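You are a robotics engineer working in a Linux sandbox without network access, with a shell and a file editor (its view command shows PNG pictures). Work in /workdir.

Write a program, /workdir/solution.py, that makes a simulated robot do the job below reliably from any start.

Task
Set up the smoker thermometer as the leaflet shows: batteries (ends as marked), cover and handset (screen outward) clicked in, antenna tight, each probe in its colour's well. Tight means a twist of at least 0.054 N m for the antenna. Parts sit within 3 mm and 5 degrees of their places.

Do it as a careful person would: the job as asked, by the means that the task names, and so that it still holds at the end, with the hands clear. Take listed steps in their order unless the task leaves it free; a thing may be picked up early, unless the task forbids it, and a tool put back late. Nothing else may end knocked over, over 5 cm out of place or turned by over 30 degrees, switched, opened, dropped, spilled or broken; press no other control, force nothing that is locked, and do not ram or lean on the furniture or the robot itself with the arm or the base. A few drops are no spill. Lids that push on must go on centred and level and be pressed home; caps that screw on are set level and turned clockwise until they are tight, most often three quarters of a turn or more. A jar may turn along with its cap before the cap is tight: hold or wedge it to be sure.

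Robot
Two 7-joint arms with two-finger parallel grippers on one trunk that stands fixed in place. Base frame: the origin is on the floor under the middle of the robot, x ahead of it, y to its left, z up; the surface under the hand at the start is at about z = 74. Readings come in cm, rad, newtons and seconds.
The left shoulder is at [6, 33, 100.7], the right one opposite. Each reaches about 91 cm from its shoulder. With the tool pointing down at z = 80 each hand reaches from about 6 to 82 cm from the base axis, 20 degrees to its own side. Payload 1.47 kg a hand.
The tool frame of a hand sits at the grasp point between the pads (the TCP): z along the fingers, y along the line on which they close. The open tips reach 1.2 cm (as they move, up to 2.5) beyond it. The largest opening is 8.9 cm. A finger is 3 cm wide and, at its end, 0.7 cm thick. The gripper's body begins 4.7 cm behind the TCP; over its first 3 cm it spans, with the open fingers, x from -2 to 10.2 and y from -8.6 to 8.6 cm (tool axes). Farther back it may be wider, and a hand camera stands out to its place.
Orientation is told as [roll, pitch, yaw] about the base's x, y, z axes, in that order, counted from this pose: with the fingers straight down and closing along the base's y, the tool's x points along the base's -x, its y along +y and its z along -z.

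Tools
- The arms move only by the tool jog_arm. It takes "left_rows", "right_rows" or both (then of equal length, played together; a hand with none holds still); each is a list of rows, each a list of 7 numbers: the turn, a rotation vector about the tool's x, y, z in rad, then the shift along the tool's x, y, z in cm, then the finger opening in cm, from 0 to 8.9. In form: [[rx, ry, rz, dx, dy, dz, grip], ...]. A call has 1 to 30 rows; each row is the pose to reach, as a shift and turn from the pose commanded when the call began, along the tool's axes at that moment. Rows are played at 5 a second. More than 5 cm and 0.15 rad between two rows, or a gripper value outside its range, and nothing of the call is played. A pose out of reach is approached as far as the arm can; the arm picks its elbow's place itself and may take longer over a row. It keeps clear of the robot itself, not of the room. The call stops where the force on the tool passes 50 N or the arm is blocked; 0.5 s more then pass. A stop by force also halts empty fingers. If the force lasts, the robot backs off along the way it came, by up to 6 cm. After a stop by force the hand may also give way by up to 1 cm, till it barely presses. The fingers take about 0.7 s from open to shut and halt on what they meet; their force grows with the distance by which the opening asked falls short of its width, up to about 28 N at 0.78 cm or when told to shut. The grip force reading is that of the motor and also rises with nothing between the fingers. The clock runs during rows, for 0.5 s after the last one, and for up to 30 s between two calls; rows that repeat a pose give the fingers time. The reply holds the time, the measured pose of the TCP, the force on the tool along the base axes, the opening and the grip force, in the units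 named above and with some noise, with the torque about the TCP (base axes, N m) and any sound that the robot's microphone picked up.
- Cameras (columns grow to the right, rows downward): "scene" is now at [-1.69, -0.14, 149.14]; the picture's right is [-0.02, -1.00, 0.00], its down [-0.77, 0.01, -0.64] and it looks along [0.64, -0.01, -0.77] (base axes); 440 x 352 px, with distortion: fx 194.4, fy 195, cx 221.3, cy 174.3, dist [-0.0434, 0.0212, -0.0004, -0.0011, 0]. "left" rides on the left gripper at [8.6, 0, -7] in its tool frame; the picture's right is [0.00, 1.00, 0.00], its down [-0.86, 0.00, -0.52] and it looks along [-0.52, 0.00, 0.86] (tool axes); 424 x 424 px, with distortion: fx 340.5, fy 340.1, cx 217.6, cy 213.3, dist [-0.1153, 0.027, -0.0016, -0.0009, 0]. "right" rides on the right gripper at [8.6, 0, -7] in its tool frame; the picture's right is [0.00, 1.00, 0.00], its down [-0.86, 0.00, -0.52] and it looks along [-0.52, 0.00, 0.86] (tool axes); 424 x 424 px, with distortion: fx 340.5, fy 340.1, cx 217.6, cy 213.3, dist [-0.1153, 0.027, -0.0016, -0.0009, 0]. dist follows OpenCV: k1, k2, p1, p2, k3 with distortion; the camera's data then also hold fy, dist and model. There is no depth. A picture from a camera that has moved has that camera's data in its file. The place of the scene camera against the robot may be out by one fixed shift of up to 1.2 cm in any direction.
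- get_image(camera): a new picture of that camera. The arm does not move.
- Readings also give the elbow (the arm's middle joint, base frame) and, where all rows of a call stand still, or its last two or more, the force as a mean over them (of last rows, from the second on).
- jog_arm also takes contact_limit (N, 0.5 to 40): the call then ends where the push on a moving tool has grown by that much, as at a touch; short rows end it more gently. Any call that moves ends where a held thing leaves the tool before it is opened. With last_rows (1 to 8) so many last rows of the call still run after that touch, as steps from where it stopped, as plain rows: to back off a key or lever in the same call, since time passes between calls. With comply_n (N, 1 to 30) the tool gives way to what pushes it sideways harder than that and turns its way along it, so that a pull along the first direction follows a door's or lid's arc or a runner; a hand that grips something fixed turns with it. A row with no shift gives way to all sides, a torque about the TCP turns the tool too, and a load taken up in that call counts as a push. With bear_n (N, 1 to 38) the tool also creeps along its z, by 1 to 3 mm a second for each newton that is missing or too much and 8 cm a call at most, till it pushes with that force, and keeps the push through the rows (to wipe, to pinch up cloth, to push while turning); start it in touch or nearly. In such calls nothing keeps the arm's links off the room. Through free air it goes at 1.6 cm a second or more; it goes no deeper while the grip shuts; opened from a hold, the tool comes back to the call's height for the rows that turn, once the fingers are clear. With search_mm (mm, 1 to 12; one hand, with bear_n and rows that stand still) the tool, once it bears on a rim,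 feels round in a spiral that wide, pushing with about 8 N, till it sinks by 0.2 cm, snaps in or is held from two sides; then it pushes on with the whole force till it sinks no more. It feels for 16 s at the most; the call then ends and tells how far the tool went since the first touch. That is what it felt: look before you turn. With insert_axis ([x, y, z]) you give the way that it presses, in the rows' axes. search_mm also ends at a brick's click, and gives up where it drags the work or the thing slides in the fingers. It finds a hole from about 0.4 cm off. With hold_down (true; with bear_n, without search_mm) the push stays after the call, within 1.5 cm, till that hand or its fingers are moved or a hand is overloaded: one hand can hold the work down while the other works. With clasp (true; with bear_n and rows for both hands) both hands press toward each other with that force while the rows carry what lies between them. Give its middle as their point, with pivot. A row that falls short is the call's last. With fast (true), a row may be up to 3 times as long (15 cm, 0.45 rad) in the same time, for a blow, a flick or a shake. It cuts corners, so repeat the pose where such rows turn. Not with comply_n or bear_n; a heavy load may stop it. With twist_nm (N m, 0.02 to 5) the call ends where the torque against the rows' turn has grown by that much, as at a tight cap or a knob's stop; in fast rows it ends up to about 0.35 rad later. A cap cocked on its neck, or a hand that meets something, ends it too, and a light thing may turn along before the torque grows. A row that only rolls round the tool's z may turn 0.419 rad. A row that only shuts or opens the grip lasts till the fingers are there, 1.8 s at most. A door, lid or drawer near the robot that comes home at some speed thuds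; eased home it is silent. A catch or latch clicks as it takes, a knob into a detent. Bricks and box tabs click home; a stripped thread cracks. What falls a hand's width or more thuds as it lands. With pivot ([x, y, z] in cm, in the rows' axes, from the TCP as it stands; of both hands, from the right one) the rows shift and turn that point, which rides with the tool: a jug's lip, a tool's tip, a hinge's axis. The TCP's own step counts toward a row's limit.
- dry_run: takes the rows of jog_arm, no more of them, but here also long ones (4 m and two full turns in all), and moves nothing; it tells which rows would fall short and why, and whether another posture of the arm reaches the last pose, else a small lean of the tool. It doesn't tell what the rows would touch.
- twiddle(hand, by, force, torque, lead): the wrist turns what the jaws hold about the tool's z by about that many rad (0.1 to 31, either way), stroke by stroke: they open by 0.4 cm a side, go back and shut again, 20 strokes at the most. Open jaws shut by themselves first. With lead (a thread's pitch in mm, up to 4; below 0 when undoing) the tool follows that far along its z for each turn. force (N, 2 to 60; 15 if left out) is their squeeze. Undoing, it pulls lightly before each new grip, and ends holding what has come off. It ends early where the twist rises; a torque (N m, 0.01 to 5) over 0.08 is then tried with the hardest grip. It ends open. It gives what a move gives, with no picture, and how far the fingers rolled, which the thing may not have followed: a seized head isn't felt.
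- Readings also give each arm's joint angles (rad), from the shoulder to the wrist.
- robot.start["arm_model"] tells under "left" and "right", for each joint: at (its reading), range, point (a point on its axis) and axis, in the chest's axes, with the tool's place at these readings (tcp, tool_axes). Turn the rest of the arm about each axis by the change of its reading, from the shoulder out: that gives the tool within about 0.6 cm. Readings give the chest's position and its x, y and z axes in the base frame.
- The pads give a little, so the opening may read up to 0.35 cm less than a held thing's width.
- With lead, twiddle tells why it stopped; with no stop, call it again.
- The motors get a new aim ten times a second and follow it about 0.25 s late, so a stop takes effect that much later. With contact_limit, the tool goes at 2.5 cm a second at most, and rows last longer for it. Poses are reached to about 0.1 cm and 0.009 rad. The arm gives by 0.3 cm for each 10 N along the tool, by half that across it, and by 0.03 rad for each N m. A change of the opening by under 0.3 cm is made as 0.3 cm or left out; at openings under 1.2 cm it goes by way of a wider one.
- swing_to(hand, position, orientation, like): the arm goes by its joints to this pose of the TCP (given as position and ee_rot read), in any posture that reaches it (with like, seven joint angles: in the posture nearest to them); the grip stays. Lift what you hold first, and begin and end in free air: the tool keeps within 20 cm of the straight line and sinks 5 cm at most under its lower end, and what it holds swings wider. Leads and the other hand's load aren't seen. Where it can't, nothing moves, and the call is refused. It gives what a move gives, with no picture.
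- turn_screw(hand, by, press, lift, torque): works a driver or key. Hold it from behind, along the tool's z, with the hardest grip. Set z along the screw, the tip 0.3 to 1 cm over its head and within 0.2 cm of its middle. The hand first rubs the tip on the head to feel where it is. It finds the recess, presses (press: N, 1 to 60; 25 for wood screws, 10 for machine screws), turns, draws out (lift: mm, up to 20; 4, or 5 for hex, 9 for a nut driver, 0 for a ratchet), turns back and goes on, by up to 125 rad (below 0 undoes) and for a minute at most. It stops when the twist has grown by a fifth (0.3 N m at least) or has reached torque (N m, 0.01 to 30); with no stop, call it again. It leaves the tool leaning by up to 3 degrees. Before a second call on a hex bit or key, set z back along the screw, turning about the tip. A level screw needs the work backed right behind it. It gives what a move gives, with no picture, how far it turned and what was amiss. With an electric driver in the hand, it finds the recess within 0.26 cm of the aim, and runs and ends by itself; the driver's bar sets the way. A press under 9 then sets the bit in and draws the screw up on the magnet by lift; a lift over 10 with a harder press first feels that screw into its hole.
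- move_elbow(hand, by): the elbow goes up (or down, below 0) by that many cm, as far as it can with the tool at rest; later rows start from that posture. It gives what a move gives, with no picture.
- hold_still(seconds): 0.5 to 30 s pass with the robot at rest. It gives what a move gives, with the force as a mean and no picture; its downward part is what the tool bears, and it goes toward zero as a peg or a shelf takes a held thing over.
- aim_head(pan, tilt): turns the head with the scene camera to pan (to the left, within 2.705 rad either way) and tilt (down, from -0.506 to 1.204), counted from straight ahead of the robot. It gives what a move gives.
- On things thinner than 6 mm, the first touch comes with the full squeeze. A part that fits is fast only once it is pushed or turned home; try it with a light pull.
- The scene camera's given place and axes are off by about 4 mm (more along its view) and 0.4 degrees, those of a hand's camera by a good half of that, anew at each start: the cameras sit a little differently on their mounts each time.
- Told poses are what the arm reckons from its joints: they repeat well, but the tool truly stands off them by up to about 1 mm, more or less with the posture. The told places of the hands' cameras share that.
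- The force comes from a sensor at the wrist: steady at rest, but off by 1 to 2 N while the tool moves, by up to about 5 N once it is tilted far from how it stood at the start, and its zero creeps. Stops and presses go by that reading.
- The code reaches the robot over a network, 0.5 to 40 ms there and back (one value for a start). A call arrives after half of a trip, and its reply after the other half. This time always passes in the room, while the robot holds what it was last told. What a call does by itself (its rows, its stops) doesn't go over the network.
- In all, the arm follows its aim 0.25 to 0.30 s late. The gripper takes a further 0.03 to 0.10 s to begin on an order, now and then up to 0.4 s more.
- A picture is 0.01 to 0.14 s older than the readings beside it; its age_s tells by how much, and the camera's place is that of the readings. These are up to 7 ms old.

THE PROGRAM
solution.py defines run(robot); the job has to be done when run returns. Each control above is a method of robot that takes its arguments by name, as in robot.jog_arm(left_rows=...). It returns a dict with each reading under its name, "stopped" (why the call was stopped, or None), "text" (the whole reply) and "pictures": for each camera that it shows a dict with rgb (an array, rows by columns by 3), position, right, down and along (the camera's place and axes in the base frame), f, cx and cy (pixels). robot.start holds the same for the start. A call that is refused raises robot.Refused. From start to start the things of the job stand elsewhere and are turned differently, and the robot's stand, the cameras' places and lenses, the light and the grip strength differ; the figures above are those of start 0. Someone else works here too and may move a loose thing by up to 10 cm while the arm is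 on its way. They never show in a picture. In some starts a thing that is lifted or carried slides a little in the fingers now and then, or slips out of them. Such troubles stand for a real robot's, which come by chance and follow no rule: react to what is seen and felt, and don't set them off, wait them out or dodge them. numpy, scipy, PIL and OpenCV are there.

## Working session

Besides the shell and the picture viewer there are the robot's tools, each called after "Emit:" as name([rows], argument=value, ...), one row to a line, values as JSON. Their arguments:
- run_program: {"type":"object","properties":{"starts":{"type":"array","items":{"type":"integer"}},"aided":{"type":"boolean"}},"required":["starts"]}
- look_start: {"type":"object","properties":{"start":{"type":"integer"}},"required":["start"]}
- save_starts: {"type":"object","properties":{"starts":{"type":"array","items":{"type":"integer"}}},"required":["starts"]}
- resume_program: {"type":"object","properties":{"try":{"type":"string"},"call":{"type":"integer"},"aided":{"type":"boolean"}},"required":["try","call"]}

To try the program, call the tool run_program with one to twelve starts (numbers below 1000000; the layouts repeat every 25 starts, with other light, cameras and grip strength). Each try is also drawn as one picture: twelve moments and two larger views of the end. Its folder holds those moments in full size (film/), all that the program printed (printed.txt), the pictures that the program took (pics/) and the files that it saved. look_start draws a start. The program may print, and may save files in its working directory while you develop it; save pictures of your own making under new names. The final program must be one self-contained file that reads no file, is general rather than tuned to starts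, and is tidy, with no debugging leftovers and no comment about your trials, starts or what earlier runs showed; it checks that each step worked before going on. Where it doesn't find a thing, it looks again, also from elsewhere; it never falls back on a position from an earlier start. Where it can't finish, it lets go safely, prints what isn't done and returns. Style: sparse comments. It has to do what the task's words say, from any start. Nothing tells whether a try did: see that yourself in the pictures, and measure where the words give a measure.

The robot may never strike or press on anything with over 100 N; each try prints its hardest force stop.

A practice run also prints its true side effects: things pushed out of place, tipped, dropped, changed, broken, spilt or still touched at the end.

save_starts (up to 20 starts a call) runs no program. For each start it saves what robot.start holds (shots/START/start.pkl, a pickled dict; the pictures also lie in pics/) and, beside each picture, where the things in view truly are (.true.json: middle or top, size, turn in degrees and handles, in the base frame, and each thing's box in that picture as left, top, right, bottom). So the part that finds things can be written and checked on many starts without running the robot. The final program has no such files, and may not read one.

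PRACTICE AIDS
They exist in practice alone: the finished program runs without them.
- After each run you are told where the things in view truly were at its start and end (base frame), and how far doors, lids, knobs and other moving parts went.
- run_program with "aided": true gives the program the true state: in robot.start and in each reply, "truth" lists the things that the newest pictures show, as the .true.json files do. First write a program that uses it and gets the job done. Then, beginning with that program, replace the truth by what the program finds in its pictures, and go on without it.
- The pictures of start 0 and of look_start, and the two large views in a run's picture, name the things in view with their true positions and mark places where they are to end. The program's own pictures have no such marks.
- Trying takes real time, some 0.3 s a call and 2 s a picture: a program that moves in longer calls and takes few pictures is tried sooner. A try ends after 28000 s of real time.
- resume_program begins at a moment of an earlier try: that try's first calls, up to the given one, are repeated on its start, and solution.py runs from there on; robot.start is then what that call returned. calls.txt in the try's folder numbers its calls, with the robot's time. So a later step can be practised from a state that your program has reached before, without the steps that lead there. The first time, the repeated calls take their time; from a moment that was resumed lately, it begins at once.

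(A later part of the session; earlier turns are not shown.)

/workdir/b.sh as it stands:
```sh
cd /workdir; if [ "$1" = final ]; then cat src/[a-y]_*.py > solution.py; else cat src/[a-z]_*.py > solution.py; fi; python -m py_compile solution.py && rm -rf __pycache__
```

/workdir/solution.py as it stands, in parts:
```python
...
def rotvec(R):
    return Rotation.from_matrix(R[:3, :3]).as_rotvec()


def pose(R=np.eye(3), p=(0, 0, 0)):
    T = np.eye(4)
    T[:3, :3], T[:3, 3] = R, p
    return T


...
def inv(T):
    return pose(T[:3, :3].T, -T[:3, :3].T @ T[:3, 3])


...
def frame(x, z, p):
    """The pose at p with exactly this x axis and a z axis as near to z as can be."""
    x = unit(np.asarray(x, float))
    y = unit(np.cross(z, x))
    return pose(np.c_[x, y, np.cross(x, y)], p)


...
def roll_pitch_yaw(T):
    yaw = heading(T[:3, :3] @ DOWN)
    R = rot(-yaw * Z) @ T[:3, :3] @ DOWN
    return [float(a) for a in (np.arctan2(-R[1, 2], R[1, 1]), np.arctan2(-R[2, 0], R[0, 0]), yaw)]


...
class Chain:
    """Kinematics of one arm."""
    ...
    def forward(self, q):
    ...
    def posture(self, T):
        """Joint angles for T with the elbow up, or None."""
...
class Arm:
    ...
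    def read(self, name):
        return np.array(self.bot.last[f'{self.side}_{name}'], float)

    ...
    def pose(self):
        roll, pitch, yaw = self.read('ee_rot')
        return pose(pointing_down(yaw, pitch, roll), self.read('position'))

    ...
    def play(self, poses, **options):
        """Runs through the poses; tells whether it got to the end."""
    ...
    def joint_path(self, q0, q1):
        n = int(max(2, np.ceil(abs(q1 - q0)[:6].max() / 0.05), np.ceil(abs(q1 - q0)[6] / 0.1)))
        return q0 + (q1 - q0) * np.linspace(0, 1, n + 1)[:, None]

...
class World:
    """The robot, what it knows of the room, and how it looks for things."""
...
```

```bash
cd /workdir && cat src/i_job.py
```

```text
# ---------------------------------------------------------------- the job

HOPS = [[(0, 0), (1, 0), (-1, 0), (0, 1), (0, -1)],
        [(0, 0), (2, 0), (-2, 0), (1, 1), (-1, -1), (1, -1), (-1, 1)],
        [(0, 0), (3, 0), (-3, 0), (0, 2), (0, -2), (2, 1), (-2, -1), (2, -1), (-2, 1)]]
TIGHT_NM = 0.08


class Job(Planner):
    def present_grasp(self, arm):
        return Grasp(inv(arm.part.held), arm.gripped_width, arm.gripped_width, 0)

    def take(self, arm, part, grasp, tool):
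        """Shuts the fingers on a part and checks that they have it."""
        miss = (inv(arm.pose) @ tool)[:3, 3]
        arm.set_grip(0.0)
        self.views = []
        if abs(arm.width - grasp.width + 0.05) > 0.3:
            arm.set_grip(grasp.opening)
            arm.back_off()
            raise Trouble(f'the fingers missed the {part.name}')
        if part.holder:
            part.holder.part = None
        arm.part, arm.gripped, arm.gripped_width = part, arm.width, grasp.width
        part.holder, part.held = arm, shift(miss * [1, 0, 1]) @ inv(grasp.tool)

    def let_go(self, arm, spare):
        part = arm.part
        part.place, part.views = part.levelled(arm.pose @ part.held), []
        part.holder = arm.part = None
        self.views = []
        arm.set_grip(min(arm.gripped_width + spare, OPEN))
        arm.back_off()

    def hover(self, arm, tool, opening=3.0):
        """Brings the hand to where its camera has a close view of what it is to grasp."""
        self.make_room(arm)
        for back, level in ((6, 0), (4.5, 0), (3, 4), (3.5, 0)):
            T = arm.above(tool @ shift(-back * Z), level, False)
            if gap(moved(T, gripper(opening)), self.obstacles(arm)) > 0.3 and arm.chain.posture(T) is not None:
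                arm.set_grip(min(arm.grip, opening))
                arm.travel(T)
                return arm.set_grip(opening)
        raise Trouble('there is no room over the part')

    def confirm(self, part, view):
        """Checks in a close picture that a part still lies where it did, and refines its pose."""
        blocks = self.solids(part)
        T, score = refine(part, part.place, [view], blocks, (12, 8, 4, 2), (0.4, 0.4, 0.08, 0.05, 0.05, 0.1))
        shifted = np.linalg.norm(apply(T, part.middle) - apply(part.place, part.middle))
        if score < 0.45 or shifted > 0.45 or angle_between(T, part.place) > 0.12:
            part.lead, part.place, self.views = apply(inv(self.board), part.place[:3, 3]), None, []
            raise Trouble(f'the {part.name} is not where it was')
        views = part.views + [view]
        if len(views) > 1:
            T = refine(part, T, views, blocks, (4, 3, 2), (0.3, 0.3, 0.3, 0.1, 0.1, 0.1))[0]
        if len(views) > 1 and part.marks:
            T = best_flip(part, T, views, blocks, self.floors)[0]
        part.place = settled(part, T, view, blocks, self.floors)

    def close_in(self, arm, tool):
        """Moves in along the fingers, gently; tells whether it got there."""
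        arm.line(tool @ shift(-3.5 * Z), step=1, rest=1)
        if arm.touch(arm.exactly(tool @ shift(-1.2 * Z)), 3.5, 0.4) or arm.touch(arm.exactly(tool), 3):
            arm.line(arm.aim @ shift(-0.08 * Z), rest=1)
        return distance(arm.pose, tool) < 0.35

    def nudge(self, part):
        """Pushes a hemmed-in part toward where it can be grasped."""
        plan, way = self.plan_nudge(part)
        arm, before = plan.arm, apply(part.place, part.middle)
        self.hover(arm, plan.tool)
        self.confirm(part, arm.picture())
        arm.set_grip(0.0)
        if self.close_in(arm, shift(apply(part.place, part.middle) - before) @ plan.tool):
            start = arm.aim
            arm.touch(shift(way) @ start, 5, 0.3)
            part.place = shift((arm.aim - start)[:3, 3] - 0.6 * unit(way)) @ part.place
            arm.step(-0.4 * unit(way))
        arm.back_off()
        self.views = []
        self.find(part)

    def approach(self, part):
        """Hovers over the part; gives the grasp that a close picture bears out."""
        for _ in range(7):
            plan = self.plan_pick(part)
            if not plan.arm:
                self.nudge(part)
                continue
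            arm, meant = plan.arm, plan.tool
            part.failed.append(meant)
            self.hover(arm, meant, max(plan.grasp.opening, 3.0))
            self.confirm(part, arm.picture())
            tools = part.place @ np.array(part.turns) @ plan.grasp.tool
            same = [distance(T, meant) < 1 and angle_between(T, meant) < 0.2 for T in tools]
            plan = self.best_tool(arm, plan.grasp, tools[same], self.clear_height(part) * Z, self.solids(part))
            if plan.arm:
                return plan
        raise Trouble(f'no steady plan for the {part.name}')

    def pick(self, part):
        plan = self.approach(part)
        arm, rise = plan.arm, self.clear_height(part)
        arm.set_grip(plan.grasp.opening)
        if not self.close_in(arm, plan.tool):
            arm.back_off()
            raise Trouble(f'the fingers met something on the way to the {part.name}')
        self.take(arm, part, plan.grasp, plan.tool)
        part.source = (part.place, rise)
        if arm.touch(raised(arm.aim, rise), 14, 0.5):
            self.let_go(arm, 0.6)
            raise Trouble(f'the {part.name} is caught')
        part.failed.pop()

    def lay_down(self, arm):
        """Lays the held part down in the open, or else where it came from."""
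        part, grasp = arm.part, self.present_grasp(arm)
        plan, rise = self.plan_rest(arm, grasp), 3
        if not plan.arm:
            place, rise = part.source
            plan = self.best_tool(arm, grasp, place @ np.array(part.turns) @ grasp.tool, rise * Z, self.solids())
        if not plan.arm:
            raise Trouble(f'no place to lay the {part.name} down')
        arm.travel(raised(plan.tool, rise + 1))
        arm.lower(rise + 1.4)
        self.let_go(arm, 1.2)

    def examine(self, arm):
        """Shows the held part to the other hand's camera, to learn how it lies in the fingers."""
        part, other = arm.part, self.other(arm)
        arm.travel(self.plan_show(arm))
        views, blocks = [arm.picture()], moved(arm.pose, np.vstack([gripper(OPEN)[:3], fingers(arm.width)]))
        self.sharing = True
        for _ in range(2):
            T = arm.pose @ part.held
            marks = apply(T, corners(grown(part.shape, 0.15))).reshape(-1, 3)
            for _ in range(2):
                views.append(self.look(apply(T, part.middle), 23, marks, views[1:], [other], part.facing(T)))
            found = slid_pose(part, T, arm.pose, views, blocks)
            part.held = inv(arm.pose) @ found
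            if part.facing(T) is None or part.facing(T) @ part.facing(found) > 0:
                break
        self.sharing = False

    def hand_over(self, giver):
        """Passes the part to the other hand; tells whether there was a way to."""
        part, taker = giver.part, self.other(giver)
        for _ in range(3):
            plan = self.plan_handover(giver, self.present_grasp(giver))
            if plan is None:
                return False
            grasp, shown = plan
            giver.travel(shown)
            own = giver.picture()
            self.sharing = True
            taker.set_grip(grasp.opening)
            taker.travel(giver.aim @ part.held @ grasp.tool @ shift(-7 * Z))
            view, blocks = taker.picture(), moved(giver.pose, fingers(giver.width))
            meant = giver.pose @ part.held
            T, score = refine(part, meant, [own, view], blocks, (12, 8, 4, 2), (0.3, 0.3, 0.3, 0.05, 0.05, 0.05))
            part.held = inv(giver.pose) @ T
            if score > 0.45 and angle_between(T, meant) < 0.3 and self.fit_together(self.present_grasp(giver), grasp):
                break
            self.sharing = False
        else:
            return False
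        tool = T @ grasp.tool
        if not self.close_in(taker, tool):
            taker.back_off(7)
            raise Trouble(f'the hands could not meet at the {part.name}')
        self.take(taker, part, grasp, tool)
        giver.set_grip(min(giver.gripped_width + 1.4, OPEN))
        giver.back_off(8)
        self.sharing = False
        return True

    def height(self, part):
        """How far a held part is above its seat."""
        return (part.holder.pose @ part.held)[2, 3] - (self.dock @ part.seat)[2, 3]

    def line_up(self, arm):
        """Holds the part over its place, going by the camera; gives the tool's pose for the place."""
        part = arm.part
        plan = self.plan_seat(arm, part, self.present_grasp(arm))
        for _ in range(4):
            if not plan.arm:
                return None
            arm.travel(raised(plan.tool, part.rim - part.entry + 2.2))
            view, meant = arm.picture(), plan.tool
            self.refit_dock(view, moved(view.tool @ part.held, grown(part.shape, 0.5)))
            if part.large:
                held = held_pose(part, view, self.solids())
                if held is None:
                    self.examine(arm)
                    meant = arm.aim
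                else:
                    part.held = held
            plan = self.plan_seat(arm, part, self.present_grasp(arm))
            if plan.arm and distance(plan.tool, meant) < 0.7 and angle_between(plan.tool, meant) < 0.06:
                break
        return plan.tool

    def try_spot(self, arm, tool):
        """Lowers the part from just over the rim till it meets something."""
        part = arm.part
        over = raised(tool, part.rim - part.entry + 0.5)
        arm.line(raised(over, max(arm.aim[2, 3] - over[2, 3], 0)), step=0.6)
        if not arm.touch(over, 3.5, 0.4):
            arm.line(arm.exactly(over), rest=1)
            arm.lower(part.rim - part.entry + 0.9)
        if part.snug and part.entry + 0.2 < self.height(part) < part.rim + 0.3:
            arm.feel_round()
        for _ in range(3):
            before = self.height(part)
            if not part.entry + 0.25 < before < part.rim - 0.12:
                break
            arm.press(5, before - part.entry)
            if before - self.height(part) < 1:
                break

    def insert(self, arm):
        """Puts the part into its place, trying round about where it meets the rim."""
        part = arm.part
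        inside = (part.entry + min(part.rim, 3)) / 2
        for attempt, hops in enumerate(HOPS):
            if attempt:
                arm.step(3 * Z, step=1)
                self.examine(arm)
            tool, left, sag = self.line_up(arm), hops[:3] if part.snug else hops[:], 0.0
            if tool is None:
                return False
            along = unit(np.cross(tool[:3, 1], Z))
            while left:
                a, b = 1.2 * part.play * np.array(left.pop(0))
                self.try_spot(arm, shift(a * along + b * np.cross(Z, along) + sag * Z) @ tool)
                if self.height(part) < inside:
                    return True
                if not sag and 0.12 < self.height(part) - part.rim < 1.5:
                    left, sag = [hops[0]] + left, self.height(part) - part.rim
                    part.held = inv(arm.pose) @ raised(arm.pose @ part.held, -sag)
                arm.step((part.rim + 0.5 - min(self.height(part), part.rim)) * Z, step=0.4)
        raise Trouble(f'the {part.name} would not go in')

    def bring(self, part):
        """Gets a part from wherever it lies into its place, still held."""
        for _ in range(5):
            if not part.holder:
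                if part.place is None or not part.views:
                    self.find(part)
                self.pick(part)
                if isinstance(part, Handset):
                    self.examine(part.holder)
            if not self.insert(part.holder) and not (part.large and self.hand_over(part.holder)):
                self.lay_down(part.holder)
            elif self.height(part) < part.rim and distance(part.pose, self.dock @ part.seat) < part.rim + 0.5:
                return part.holder
        raise Trouble(f'found no way to get the {part.name} to its place')

    def poke(self, part, force):
        """Presses a part home with the shut fingers."""
        seat = self.dock @ part.seat
        top = np.r_[seat[:2, 3], apply(seat, corners(part.shape))[..., 2].max()]
        plan = self.plan_poke(part, top + part.entry * Z)
        if not plan.arm:
            raise Trouble(f'no way to press on the {part.name}')
        arm = plan.arm
        if distance(arm.aim, plan.tool) > 6 or angle_between(arm.aim, plan.tool) > 0.4:
            arm.travel(raised(plan.tool, 3))
        arm.set_grip(0.0)
        arm.line(arm.exactly(raised(plan.tool, 1.2)), step=1, rest=1)
        arm.lower(1.6 + part.entry)
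        proud = arm.pose[2, 3] - plan.tool[2, 3] + part.entry
        clicked = proud < part.entry + 0.4 and arm.press(force, proud + 0.3)
        proud = arm.pose[2, 3] - plan.tool[2, 3] + part.entry
        arm.step(4 * Z, step=1)
        if abs(proud) > (0.45 if clicked else 0.1):
            raise Trouble(f'the {part.name} did not click in')

    def twist(self, arm):
        reply = self.call('hold_still', seconds=0.8)
        return np.array(reply[f'{arm.side}_torque']) @ arm.aim[:3, 2]

    def screw(self, part):
        """Turns the antenna down on its stud till it is tight."""
        part.place = raised(self.dock @ part.seat, part.entry)
        around, axial = self.solids(part), [g for g in part.grasps if g.tool[2, 2] < -0.999]
        plans = [self.best_tool(arm, g._replace(opening=2.2), part.place @ np.array(part.turns) @ g.tool, 3 * Z, around)
                 for arm in self.arms for g in axial]
        plan = cheapest(p._replace(cost=p.cost + p.grasp.cost) for p in plans if p.arm)
        if not plan.arm:
            raise Trouble('no way to turn the antenna')
        arm, before = plan.arm, self.dock
        self.hover(arm, plan.tool)
        self.refit_dock(arm.picture())
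        tool = self.dock @ inv(before) @ plan.tool
        if not self.close_in(arm, tool):
            arm.back_off()
            raise Trouble('the antenna does not stand on its stud')
        arm.line(arm.exactly(tool), rest=1)
        tight = False
        for _ in range(3):
            reply = self.call('twiddle', hand=arm.side, by=31, force=15, torque=0.07, lead=1.1)
            arm.aim, arm.grip = arm.pose, arm.width
            if reply['stopped']:
                tight = self.tighten(arm)
            if tight:
                break
        arm.set_grip(2.6)
        arm.back_off(5.5)
        if not tight:
            raise Trouble('the antenna did not get tight')

    def tighten(self, arm):
        """Turns on with the hardest grip; tells whether the twist got to what is needed."""
        if arm.joints[6] > arm.chain.high[6] - 1.4 or arm.joints[6] < arm.chain.low[6] + 1.4:
            arm.line(arm.aim @ turn(-np.sign(arm.joints[6]) * 1.2 * Z))
        idle, twists = self.twist(arm), []
        arm.set_grip(0.0)
        while len(twists) < 10 and max(twists, default=0) < TIGHT_NM and abs(arm.width - 1.25) < 0.35:
            arm.line(arm.aim @ turn(0.1 * Z))
            twists.append(abs(self.twist(arm) - idle))
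        arm.set_grip(2.2)
        return max(twists, default=0) >= TIGHT_NM or (len(twists) > 4 and np.mean(twists[-4:]) > 0.062)

    def near_seat(self, part):
        if part.place is None or part.holder:
            return False
        seat = self.dock @ part.seat
        offset = apply(part.place, part.middle) - apply(seat, part.middle)
        skew = min(angle_between(part.place, seat @ t) for t in part.turns)
        return np.hypot(*offset[:2]) < 0.45 and abs(offset[2] - part.entry / 2) < part.entry / 2 + 0.35 and skew < 0.2

    def seated(self, part):
        """Whether a part is seen in its place, and the right way round."""
        views = []
        for _ in range(2):
            seat = self.dock @ part.seat
            marks = apply(seat, corners(grown(part.shape, 0.15))).reshape(-1, 3)
            views = self.views_of(apply(seat, part.middle), 27, marks[marks[:, 2] > marks[:, 2].max() - 1.4], 2, views,
                                  part.facing(seat))
            for view in views:
                self.refit_dock(view)
            seat, blocks = self.dock @ part.seat, self.solids(part)
            T, score = refine(part, seat, views, blocks, (5, 3, 2), (0.2, 0.2, 0.2, 0.03, 0.03, 0.03))
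            seated.info = (score, np.linalg.norm(apply(T, part.middle) - apply(seat, part.middle)), angle_between(T, seat), *([mismatch(part, seat @ flip, views, blocks) for flip in part.flips] if part.marks else []))
            if score > part.proof and np.linalg.norm(apply(T, part.middle) - apply(seat, part.middle)) < 0.35:
                return not isinstance(part, Handset) or np.argmin(
                    [mismatch(part, seat @ flip, views, blocks) for flip in part.flips]) == 0
        return False

    def install(self, part):
        if not part.holder and not part.views:
            self.find(part)
        clicked = False
        if not self.near_seat(part):
            arm = self.bring(part)
            if part.large:
                clicked = arm.press(28, self.height(part) + 0.3) and self.height(part) < 0.4
            elif isinstance(part, Antenna):
                arm.press(5, 0.5)
            elif isinstance(part, Probe) and self.height(part) > 0.3:
                arm.press(6, self.height(part))
            self.let_go(arm, 0.5 if isinstance(part, Battery) else 1.0)
        if isinstance(part, Antenna):
            self.screw(part)
        elif not isinstance(part, Probe) and not clicked:
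            self.poke(part, 28 if part.large else 20)
        part.place, part.done, self.views = self.dock @ part.seat, True, []
        self.bay_open &= not isinstance(part, Cover)

    def recover(self, part, trouble):
        """Frees the hands and forgets what is no longer sure."""
        self.sharing, self.views, part.views = False, [], []
        arm = part.holder
        if arm and arm.width < 0.3:
            part.lead = apply(inv(self.board), part.pose[:3, 3]) * [1, 1, 0]
            part.place = part.holder = arm.part = None
            arm.set_grip(3.0)
        elif arm:
            arm.gripped = arm.width
            self.lay_down(arm)
        if isinstance(trouble, DockMoved):
            self.find_dock()

    def see_through(self, part):
        trouble = None
        for _ in range(8):
            try:
                if trouble:
                    self.recover(part, trouble)
                return self.install(part)
            except Lost:
                raise
            except Trouble as error:
                print(f'{error}; trying again')
                trouble = error
        raise trouble

    def list_parts(self):
        views = [v for v in self.views if np.linalg.norm(v.pose[:3, 3] - self.dock[:3, 3]) < 45]
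        batteries = [Battery('battery', frame(-Z, plus_side(views, self.dock, x) * Y, (x, BAY_Y, BAY_FLOOR + 0.7)),
                             (-3, 25, 0)) for x in SLOTS]
        cover = Cover('cover', shift([0, BAY_Y, DECK + 0.1]), (-3, 25, 0))
        antenna = Antenna('antenna', shift(STUD), (8.5, 17.5, 6))
        antenna.guesses = [shift([8.5, 17.5, 0])]
        probes = [Probe(colour) for colour in WELLS]
        handset = Handset('handset', shift(POCKET + 3.9 * Z), (-4, -23, 0))
        self.parts = [*batteries, cover, antenna, *probes, handset]
        for part in [*probes, handset, antenna, cover, *batteries]:
            self.find(part)

    def complete(self, parts):
        """Installs the parts and looks them over; whatever is amiss is done again."""
        for _ in range(3):
            while not all(part.done for part in parts):
                left = [part for part in parts if not part.done]
                self.see_through(min(left, key=self.effort) if isinstance(left[0], Battery) else left[0])
            amiss = [part for part in parts if not self.seated(part)]
            if not amiss:
                return
            for part in amiss:
                print(f'the {part.name} is not in its place')
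                part.done, part.views = False, []
        raise Trouble('a part does not stay in its place')

    def effort(self, part):
        return np.inf if part.place is None else self.plan_pick(part).cost

    def work(self):
        self.survey()
        self.list_parts()
        self.complete(self.parts[:len(SLOTS)])
        self.complete(self.parts[len(SLOTS):])

    def finish(self):
        for arm in self.arms:
            try:
                if arm.part:
                    self.lay_down(arm)
                self.sharing = True
                arm.travel(arm.home)
            except Trouble as error:
                print(error)


def run(robot):
    job = Job(robot)
    try:
        job.work()
    except (Trouble, robot.Refused) as error:
        left = [part.name for part in job.parts if not part.done] or ['everything']
        print(f'Stopped: {error}. Not done: {", ".join(left)}.')
    job.finish()
```

```bash
cd /workdir && sh b.sh; cat dev/x2.py; cat runs/033_start7/printed.txt | cut -c1-330 | head -40; ls runs/033_start7; cat dev/hops.py
```

```text
def run(robot):
    np.set_printoptions(suppress=True, precision=2)
    job = World.__new__(World); job.robot, job.last, job.clicks = robot, robot.start, 0
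    arm = Arm.__new__(Arm); arm.bot, arm.side, arm.part, arm.grip = job, 'left', None, 0.0
    s = robot.start
    arm.chain = Chain(s['arm_model']['left'], pose(np.array(s['chest axes']).T, s['chest position']))
    arm.aim = arm.pose
    G = frame([0, -.71, .71], [0, -.71, -.71], (64.2, 1.4, 83))
    q0, q = arm.joints, arm.chain.posture(G)
    P = np.array([arm.chain.forward(x)[0][:3, 3] for x in arm.joint_path(q0, q)])
    d = unit(P[-1] - P[0]); print('off line', np.linalg.norm(np.cross(P - P[0], d), axis=1).max()); print(P[::8])
    for u in (0.25, 0.5, 0.75, 1):
        qq = q0 + u * (q - q0); T = arm.chain.forward(qq)[0]
        try:
            r = robot.swing_to(hand='left', position=T[:3, 3].tolist(), orientation=roll_pitch_yaw(T), like=qq.tolist()); job.last = r
            print('ok', qq, r['left_joint angles'], r['time_s'])
        except robot.Refused as e: print('refused', qq, e)
off line 12.712068174408255
[[54.7  21.22 92.39]
 [61.86 25.07 91.4 ]
 [65.32 26.14 88.62]
 [66.1  22.92 84.92]
 [65.44 15.19 82.15]
 [64.42  4.31 82.32]]
refused [ 0.11  0.18 -0.06  2.32 -0.52 -0.03  0.14] it found no way there; nothing moved
refused [ 0.18  0.35 -0.04  2.08  0.    0.28 -0.57] it found no way there; nothing moved
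refused [ 0.24  0.53 -0.02  1.83  0.53  0.58 -1.27] it found no way there; nothing moved
refused [ 0.31  0.71 -0.    1.59  1.05  0.89 -1.98] it found no way there; nothing moved
calls.txt
film
film.png
printed.txt
solution.py
import sys,glob,re
for f in sorted(glob.glob(f'/workdir/runs/{sys.argv[1]}*/trace.txt')):
    out=[];cur=None
    for l in open(f):
        m=re.search(r'>install (\w+)',l)
        if m: out.append('| '+m[1][:3]+':')
        m=re.search(r'<try_spot.* (\S+) *$',l)
        if m: out.append(m[1])
        m=re.search(r'<height (\S+)',l)
        if m and len(sys.argv)>2 and (not out or out[-1]!=m[1]): out.append(m[1])
        if '>feel_round' in l: out.append('~')
        if '>examine' in l: out.append('E')
        if '>hand_over' in l: out.append('H')
        if '>lay_down' in l: out.append('L')
        if '>nudge' in l: out.append('N')
        if '<press True' in l: out.append('click')
        if '!install' in l: out.append('!!')
    print(f.split('/')[-2][4:],' '.join(out)[:int(sys.argv[2]) if len(sys.argv)>2 else 400])
```

```bash
cd /workdir && cat > dev/x3.py <<'E'
def run(robot):
    np.set_printoptions(suppress=True, precision=2)
    job = World.__new__(World); job.robot, job.last, job.clicks = robot, robot.start, 0
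    arm = Arm.__new__(Arm); arm.bot, arm.side, arm.part, arm.grip = job, 'left', None, 0.0
    s = robot.start
    arm.chain = Chain(s['arm_model']['left'], pose(np.array(s['chest axes']).T, s['chest position']))
    arm.aim = arm.pose
    print('range', arm.chain.low, arm.chain.high)
    print('q', arm.joints, 'elbow', s['left_elbow'], 'pts', arm.chain.forward(arm.joints)[2][3:], 'right', s['right_position'], s['right_elbow'])
    def sw(tag, T, q=None):
        try:
            k = {} if q is None else dict(like=list(map(float, q)))
            r = robot.swing_to(hand='left', position=T[:3, 3].tolist(), orientation=roll_pitch_yaw(T), **k); job.last = r; arm.aim = T
            print(tag, 'ok', r['left_joint angles'], r['time_s'], r['stopped']); return True
        except robot.Refused as e: print(tag, 'refused', e)
    G = frame([0, -.71, .71], [0, -.71, -.71], (64.2, 1.4, 83))
    T = inv(arm.aim) @ G
    print(robot.dry_run(left_rows=[[*rotvec(T), *T[:3, 3], 0]])['text'][:600])
    for i in range(7):
        q = arm.joints; q[i] += 0.05 * (-1 if i == 3 else 1)
        if sw('joint %d' % i, arm.chain.forward(q)[0], q): pass
    sw('nolike', G)
E
cat src/[a-y]_*.py dev/x3.py > solution.py; grep -n "" runs/030_start7/calls.txt | sed -n 70,80p | cut -c1-200
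```

```text
70:70 136.8 s jog_arm
71:71 138.5 s jog_arm
72:72 140.3 s jog_arm
73:73 141.3 s jog_arm
74:74 143.1 s jog_arm
75:75 145.1 s swing_to
76:76 148.1 s swing_to
77:77 149.8 s swing_to
78:78 151.9 s swing_to
79:79 153.1 s swing_to
80:80 154.9 s swing_to
```

Emit:
resume_program(try="030_start7", call=75)

```text
start 7: the program ran to its end; ended at 155 s after 9 calls; force stops 0; side effects: dock cell0 is still touched; picture: runs/034_start7/film.png
truly, at the start (base frame, cm): red probe middle [68.7, -21.0, 81.6], turned -90.0 degrees; yellow probe middle [68.7, -29.0, 81.6], turned -90.0 degrees; green probe middle [68.7, -17.0, 81.6], turned -90.0 degrees; blue probe middle [68.7, -25.0, 81.6], turned -90.0 degrees; battery middle [52.4, 23.5, 75.9], turned -17.0 degrees; battery middle [62.1, 17.0, 76.3], turned 90.0 degrees; battery middle [65.2, 18.2, 75.9], turned 102.0 degrees; battery cover middle [65.0, 29.2, 75.8], turned -6.0 degrees; antenna middle [72.7, 17.0, 79.1], turned -90.0 degrees; handset middle [55.9, -27.7, 76.1], turned -107.0 degrees
truly, at the end (base frame, cm): red probe middle [68.7, -21.0, 81.6], turned -90.0 degrees; yellow probe middle [68.7, -29.0, 81.6], turned -90.0 degrees; green probe middle [68.7, -17.0, 81.6], turned -90.0 degrees; blue probe middle [68.7, -25.0, 81.6], turned -90.0 degrees; battery middle [64.3, -1.2, 80.8], turned -89.0 degrees; battery middle [62.1, 17.0, 76.3], turned 90.0 degrees; battery middle [65.2, 18.2, 75.9], turned 102.0 degrees; battery cover middle [65.0, 29.2, 75.8], turned -6.0 degrees; antenna middle [72.7, 17.0, 79.1], turned -90.0 degrees; handset middle [55.9, -27.7, 76.1], turned -107.0 degrees; thermometer dock middle [64.2, -0.5, 80.4], turned -90.0 degrees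; cream prep board middle [64.2, -0.5, 79.2], turned -90.0 degrees; thermometer leaflet middle [89.9, -7.9, 87.3], turned -96.0 degrees
range [-3.03 -2.   -3.03 -0.03 -3.03 -1.64 -3.03] [3.03 2.04 3.03 3.14 3.03 3.09 3.03]
q [ 0.05  0.   -0.08  2.56 -1.04 -0.34  0.84] elbow [11.31, 33.21, 130.0] pts [[ 11.3   33.16 129.99]
 [ 36.47  33.94 105.53]
 [ 36.47  33.94 105.53]
 [ 44.76  25.22 102.86]] right [30.01, -40.96, 108.67] [-9.81, -28.12, 125.39]
every row is in reach
joint 0 ok [0.073, 0.002, -0.054, 2.56, -1.047, -0.337, 0.853] 146.0 None
joint 1 ok [0.08, 0.049, -0.058, 2.571, -1.014, -0.339, 0.82] 146.8 None
joint 2 ok [0.108, 0.045, -0.031, 2.574, -0.998, -0.335, 0.806] 147.6 None
joint 3 ok [0.108, 0.045, -0.028, 2.524, -0.991, -0.332, 0.805] 148.4 None
joint 4 ok [0.101, 0.047, -0.03, 2.513, -0.984, -0.333, 0.843] 149.3 None
joint 5 ok [0.098, 0.047, -0.028, 2.512, -0.986, -0.283, 0.845] 150.1 None
joint 6 ok [0.094, 0.045, -0.024, 2.515, -0.979, -0.286, 0.887] 151.0 None
nolike ok [-0.283, 0.876, 0.773, 1.649, 0.344, 0.618, -1.618] 155.1 None
```

```bash
cd /workdir && python - <<'E'
s=open('dev/x3.py').read()
s=s[:s.index("    T = inv(arm.aim) @ G")]+'''
    q0, q = arm.joints, arm.chain.posture(G)
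    for u in np.arange(1, 17) / 16:
        qq = q0 + u * (q - q0)
        sw('u %.2f %s' % (u, qq), arm.chain.forward(qq)[0], qq)
    print('back')
    sw('back', arm.chain.forward(q0)[0], q0)
    qs = arm.joint_path(arm.joints, q0)
    print(arm.play([arm.chain.forward(x)[0] for x in qs[1:]]), arm.joints, job.last['time_s'], job.last['stopped'])
    qs = arm.joint_path(arm.joints, q)
    print(arm.play([arm.chain.forward(x)[0] for x in qs[1:]]), arm.joints, job.last['time_s'], job.last['stopped'])
'''
open('dev/x3.py','w').write(s)
E
cat src/[a-y]_*.py dev/x3.py > solution.py
```

```text
(no output)
```

Emit:
resume_program(try="030_start7", call=75)

```text
start 7: the program ran to its end; ended at 175 s after 20 calls; force stops 0; side effects: dock cell0 is still touched; picture: runs/035_start7/film.png
truly, at the start (base frame, cm): red probe middle [68.7, -21.0, 81.6], turned -90.0 degrees; yellow probe middle [68.7, -29.0, 81.6], turned -90.0 degrees; green probe middle [68.7, -17.0, 81.6], turned -90.0 degrees; blue probe middle [68.7, -25.0, 81.6], turned -90.0 degrees; battery middle [52.4, 23.5, 75.9], turned -17.0 degrees; battery middle [62.1, 17.0, 76.3], turned 90.0 degrees; battery middle [65.2, 18.2, 75.9], turned 102.0 degrees; battery cover middle [65.0, 29.2, 75.8], turned -6.0 degrees; antenna middle [72.7, 17.0, 79.1], turned -90.0 degrees; handset middle [55.9, -27.7, 76.1], turned -107.0 degrees
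truly, at the end (base frame, cm): red probe middle [67.4, -29.8, 81.6], turned -89.0 degrees; yellow probe middle [67.5, -37.8, 81.6], turned -89.0 degrees; green probe middle [67.4, -25.8, 81.6], turned -89.0 degrees; blue probe middle [67.5, -33.8, 81.6], turned -89.0 degrees; battery middle [64.5, -0.2, 80.0], turned -89.0 degrees; battery middle [60.4, 8.1, 76.3], turned 91.0 degrees; battery middle [62.8, 9.2, 75.9], turned 102.0 degrees; battery cover middle [63.1, 20.5, 75.8], turned -5.0 degrees; antenna middle [70.9, 8.2, 79.1], turned -89.0 degrees; handset middle [54.7, -36.7, 76.1], turned -106.0 degrees; cream prep board middle [62.7, -9.4, 79.2], turned -89.0 degrees; thermometer dock middle [62.4, -13.0, 80.4], turned -89.0 degrees; thermometer leaflet middle [89.9, -7.9, 87.3], turned -96.0 degrees
range [-3.03 -2.   -3.03 -0.03 -3.03 -1.64 -3.03] [3.03 2.04 3.03 3.14 3.03 3.09 3.03]
q [ 0.05  0.   -0.08  2.56 -1.04 -0.34  0.84] elbow [11.31, 33.21, 130.0] pts [[ 11.3   33.16 129.99]
 [ 36.47  33.94 105.53]
 [ 36.47  33.94 105.53]
 [ 44.76  25.22 102.86]] right [30.01, -40.96, 108.67] [-9.81, -28.12, 125.39]
u 0.06 [ 0.07  0.05 -0.08  2.5  -0.91 -0.26  0.67] ok [0.096, 0.045, -0.105, 2.505, -0.897, -0.265, 0.658] 146.1 None
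u 0.12 [ 0.08  0.09 -0.07  2.44 -0.78 -0.19  0.49] ok [0.112, 0.094, -0.119, 2.417, -0.922, -0.18, 0.621] 147.2 None
u 0.19 [ 0.1   0.13 -0.07  2.38 -0.65 -0.11  0.32] ok [0.084, 0.134, -0.052, 2.381, -0.654, -0.11, 0.321] 148.3 None
u 0.25 [ 0.11  0.18 -0.06  2.32 -0.52 -0.03  0.14] ok [0.126, 0.178, -0.072, 2.32, -0.51, -0.031, 0.138] 149.4 None
u 0.31 [ 0.13  0.22 -0.06  2.26 -0.39  0.04 -0.04] ok [0.133, 0.223, -0.059, 2.258, -0.403, 0.042, -0.024] 150.4 None
u 0.38 [ 0.15  0.27 -0.05  2.2  -0.26  0.12 -0.21] ok [0.154, 0.265, -0.056, 2.197, -0.262, 0.124, -0.206] 151.3 None
u 0.44 [ 0.16  0.31 -0.05  2.14 -0.13  0.2  -0.39] ok [0.147, 0.309, -0.03, 2.138, -0.136, 0.201, -0.389] 152.3 None
u 0.50 [ 0.18  0.35 -0.04  2.08  0.    0.28 -0.57] ok [0.169, 0.354, -0.031, 2.077, -0.017, 0.272, -0.548] 153.3 None
u 0.56 [ 0.19  0.4  -0.04  2.02  0.14  0.35 -0.74] ok [0.216, 0.396, -0.056, 2.018, 0.15, 0.351, -0.75] 154.3 None
u 0.62 [ 0.21  0.44 -0.03  1.95  0.27  0.43 -0.92] ok [0.192, 0.442, -0.01, 1.957, 0.248, 0.429, -0.908] 155.2 None
u 0.69 [ 0.23  0.49 -0.03  1.89  0.4   0.51 -1.1 ] ok [0.234, 0.487, -0.031, 1.895, 0.405, 0.503, -1.107] 156.2 None
u 0.75 [ 0.24  0.53 -0.02  1.83  0.53  0.58 -1.27] ok [0.218, 0.531, 0.009, 1.836, 0.504, 0.578, -1.257] 157.2 None
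u 0.81 [ 0.26  0.58 -0.02  1.77  0.66  0.66 -1.45] ok [0.264, 0.574, -0.023, 1.77, 0.658, 0.663, -1.45] 158.2 None
u 0.88 [ 0.28  0.62 -0.01  1.71  0.79  0.74 -1.63] ok [0.279, 0.618, -0.021, 1.71, 0.784, 0.74, -1.623] 159.1 None
u 0.94 [ 0.29  0.66 -0.01  1.65  0.92  0.81 -1.8 ] ok [0.264, 0.661, 0.03, 1.656, 0.894, 0.799, -1.792] 160.1 None
u 1.00 [ 0.31  0.71 -0.    1.59  1.05  0.89 -1.98] ok [0.276, 0.698, 0.035, 1.593, 1.019, 0.874, -1.965] 161.1 None
back
back refused it found no way there; nothing moved
True [ 0.02 -0.04  0.35  2.4   1.93  0.01 -1.79] 170.8 None
True [ 0.11  0.72  0.25  1.6   0.88  0.8  -1.91] 175.0 None
```

View /workdir/runs/035_start7/film.png

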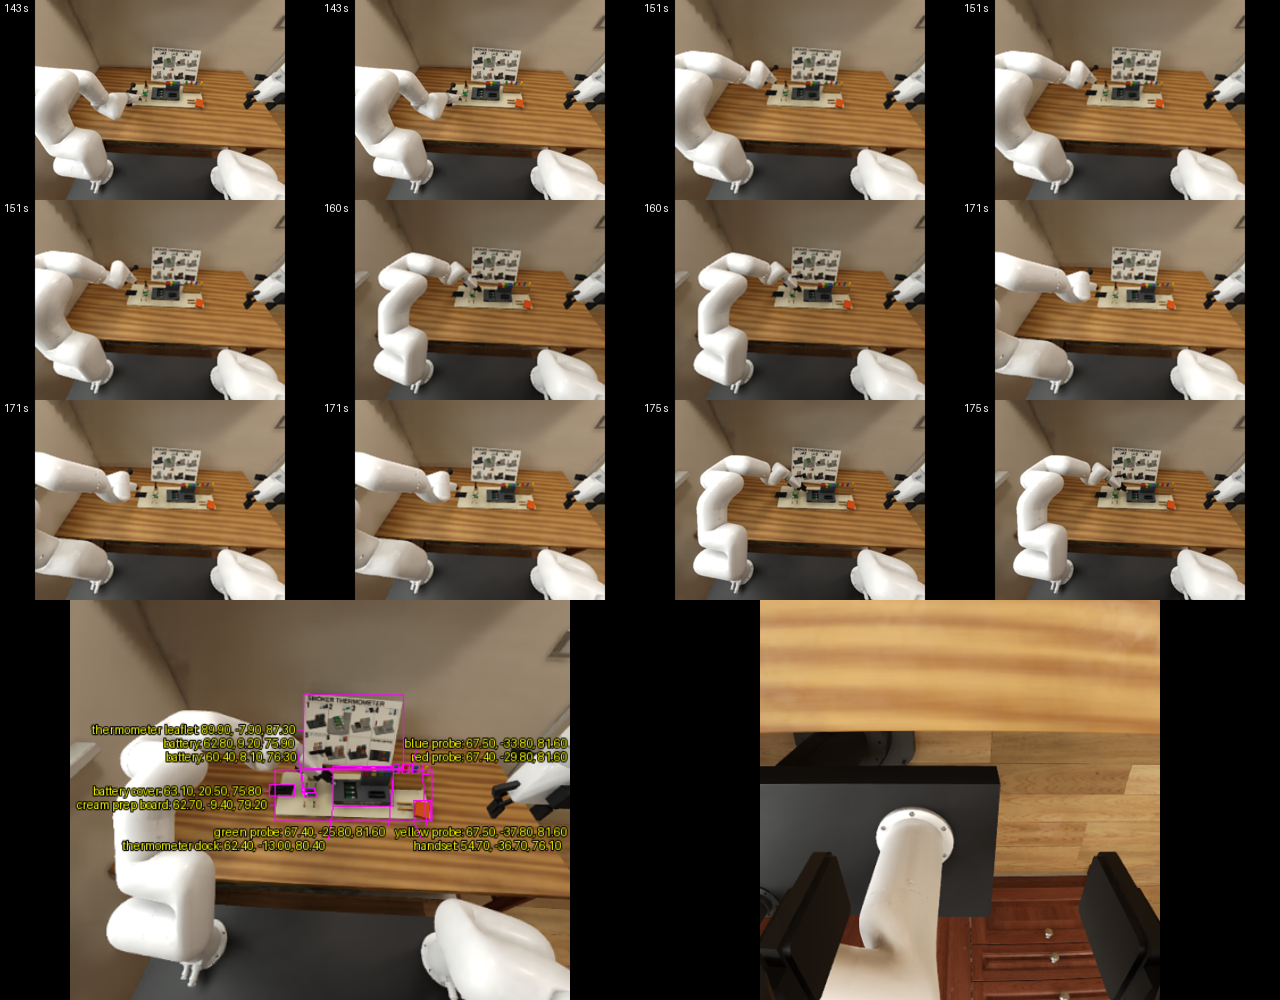

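```bash
cd /workdir && ls runs | wc -l; grep -l "slipped" runs/*/printed.txt; for f in $(grep -l "slipped" runs/*/trace.txt); do echo $f; grep -B7 -m1 "slipped" $f | sed -e 's/  */ /g' | cut -c1-210; done; grep -h "not where it was\|missed the" runs/*/printed.txt | sort | uniq -c
```

```text
72
runs/026_start0/printed.txt
runs/027_start0/printed.txt
runs/028_start0/printed.txt
runs/028_start5/printed.txt
runs/030_start0/printed.txt
runs/030_start10/printed.txt
runs/026_start0/trace.txt
 175.1 >take left battery grasp
 176.0 . jog_arm l 1 p[45.87 14.15 77.82] w1.40 F[ 0.7 -0.2 0.8] 
 177.8 . jog_arm l 6 14 p[45.92 14.22 80.76] w1.40 F[0.6 0. 0.2] 
 177.8 >insert left
 177.8 >line_up left
 179.4 . swing_to l p[54.27 9.23 84.8 ] w0.00 F[1.7 0. 1.5] stopped (left hand): the held thing left the tool; the commanded pose is now the measured one 
 180.4 . hold_still r p[ 32.01 -44.53 106.75] w8.88 F[0.4 0.2 0.2] 
 180.4 !line_up Slipped('the battery slipped')
runs/027_start0/trace.txt
 167.7 . jog_arm l 8 3 p[45.05 14.16 78.7 ] w2.88 F[0.1 0. 0.3] 
 169.5 . jog_arm l 6 3 p[45.55 14.27 77.73] w2.88 F[0.5 0.1 0.3] 
 169.5 >take left battery grasp
 170.4 . jog_arm l 1 p[45.54 14.28 77.72] w1.44 F[0.5 0.4 0.3] 
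 170.4 picture 31 left
 172.3 . jog_arm l 6 14 p[45.51 14.29 80.7 ] w0.00 F[ 0.4 -0.2 0.1] stopped in row 6 (left hand): the held thing left the tool; the commanded pose is now the measured one 
 173.3 . hold_still r p[ 32.03 -44.52 106.71] w8.88 F[0.3 0.3 0.8] 
 173.3 !pick Slipped('the battery slipped')
runs/028_start0/trace.txt
 769.7 !bring Trouble('the handset would not go in')
 769.7 !install Trouble('the handset would not go in')
 769.7 >recover handset the handset would not go in
 769.7 >lay_down left
 769.7 <plan_rest Choice(4.4 left T([39.59 -0.6 82.78] x[ 1. -0. 0.] z[-0. -0. -1.]) open 6.8) 
 772.0 . swing_to l p[39.5 -0.53 86.8 ] w0.00 F[ 0.7 -0.1 -0.1] stopped (left hand): the held thing left the tool; the commanded pose is now the measured one 
 773.0 . hold_still r p[ 30.05 -40.89 108.74] w7.00 F[-0.1 0.5 0.2] 
 773.0 !lay_down Slipped('the handset slipped')
runs/028_start5/trace.txt
 625.3 <height 7.53 
 625.3 >insert left
 625.3 >line_up left
 626.4 . swing_to r p[43.13 -7.45 93.66] w7.85 F[ 1.5 -2.1 -0.5] stopped (left hand): the held thing left the tool; the commanded pose is now the measured one 
 631.1 . swing_to r p[ 30.01 -40.95 113.67] w7.88 F[ 0.6 -0.4 -0.9] 
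 632.0 . swing_to r p[ 30.09 -40.95 108.76] w7.88 F[ 0.9 -0.3 -1.1] 
 636.0 . swing_to l p[ 60.83 -11.2 94.91] w0.00 F[-0.2 0.5 -0.2] 
 636.0 !line_up Slipped('the handset slipped')
runs/030_start0/trace.txt
 450.5 . jog_arm r 6 3.5 p[ 63.66 -21.08 88.72] w2.64 F[0.2 0.3 0.4] 
 452.5 . jog_arm r 7 3 p[ 63.77 -21.05 87.46] w2.64 F[0.2 0.3 0.1] 
 452.5 <close_in True 
 452.5 >take right red probe grasp T([ 63.68 -21.05 87.5 ] x[ 1. -0. 0.] z[ 0. -0. -1.])
 453.4 . jog_arm r 1 p[ 63.77 -21.05 87.45] w1.48 F[ 0.2 0.5 -0.2] 
 456.1 . jog_arm r 21 14 p[ 63.73 -21.04 93.32] w0.00 F[-0.1 0.1 -0.2] stopped in row 12 (right hand): the held thing left the tool; the commanded pose is now the measured one 
 457.2 . hold_still r p[ 63.73 -21.04 93.3 ] w0.00 F[ 0.3 0. -0.2] 
 457.2 !pick Slipped('the red probe slipped')
runs/030_start10/trace.txt
 586.7 <close_in True 
 586.7 >take right handset grasp T([ 48.88 -21.68 77.11] x[-0.79 0.61 0. ] z[-0. -0. -1.])
 588.2 . jog_arm r 1 p[ 48.91 -21.71 77.19] w7.81 F[-0.1 0.6 0.1] 
 590.0 . jog_arm r 6 14 p[ 48.82 -21.7 80.1 ] w7.81 F[-0.3 0.3 -0.5] 
 590.0 >examine right
 592.1 . swing_to r p[ 41.94 -17.72 80.12] w5.00 F[-0.7 0.3 -1.2] stopped (right hand): the held thing left the tool; the commanded pose is now the measured one 
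 593.1 . hold_still r p[ 41.93 -17.69 80.14] w0.00 F[-0.1 0.6 -0.6] 
 593.1 !examine Slipped('the handset slipped')
      2 the fingers missed the battery; trying again
      1 the handset is not where it was; trying again
```

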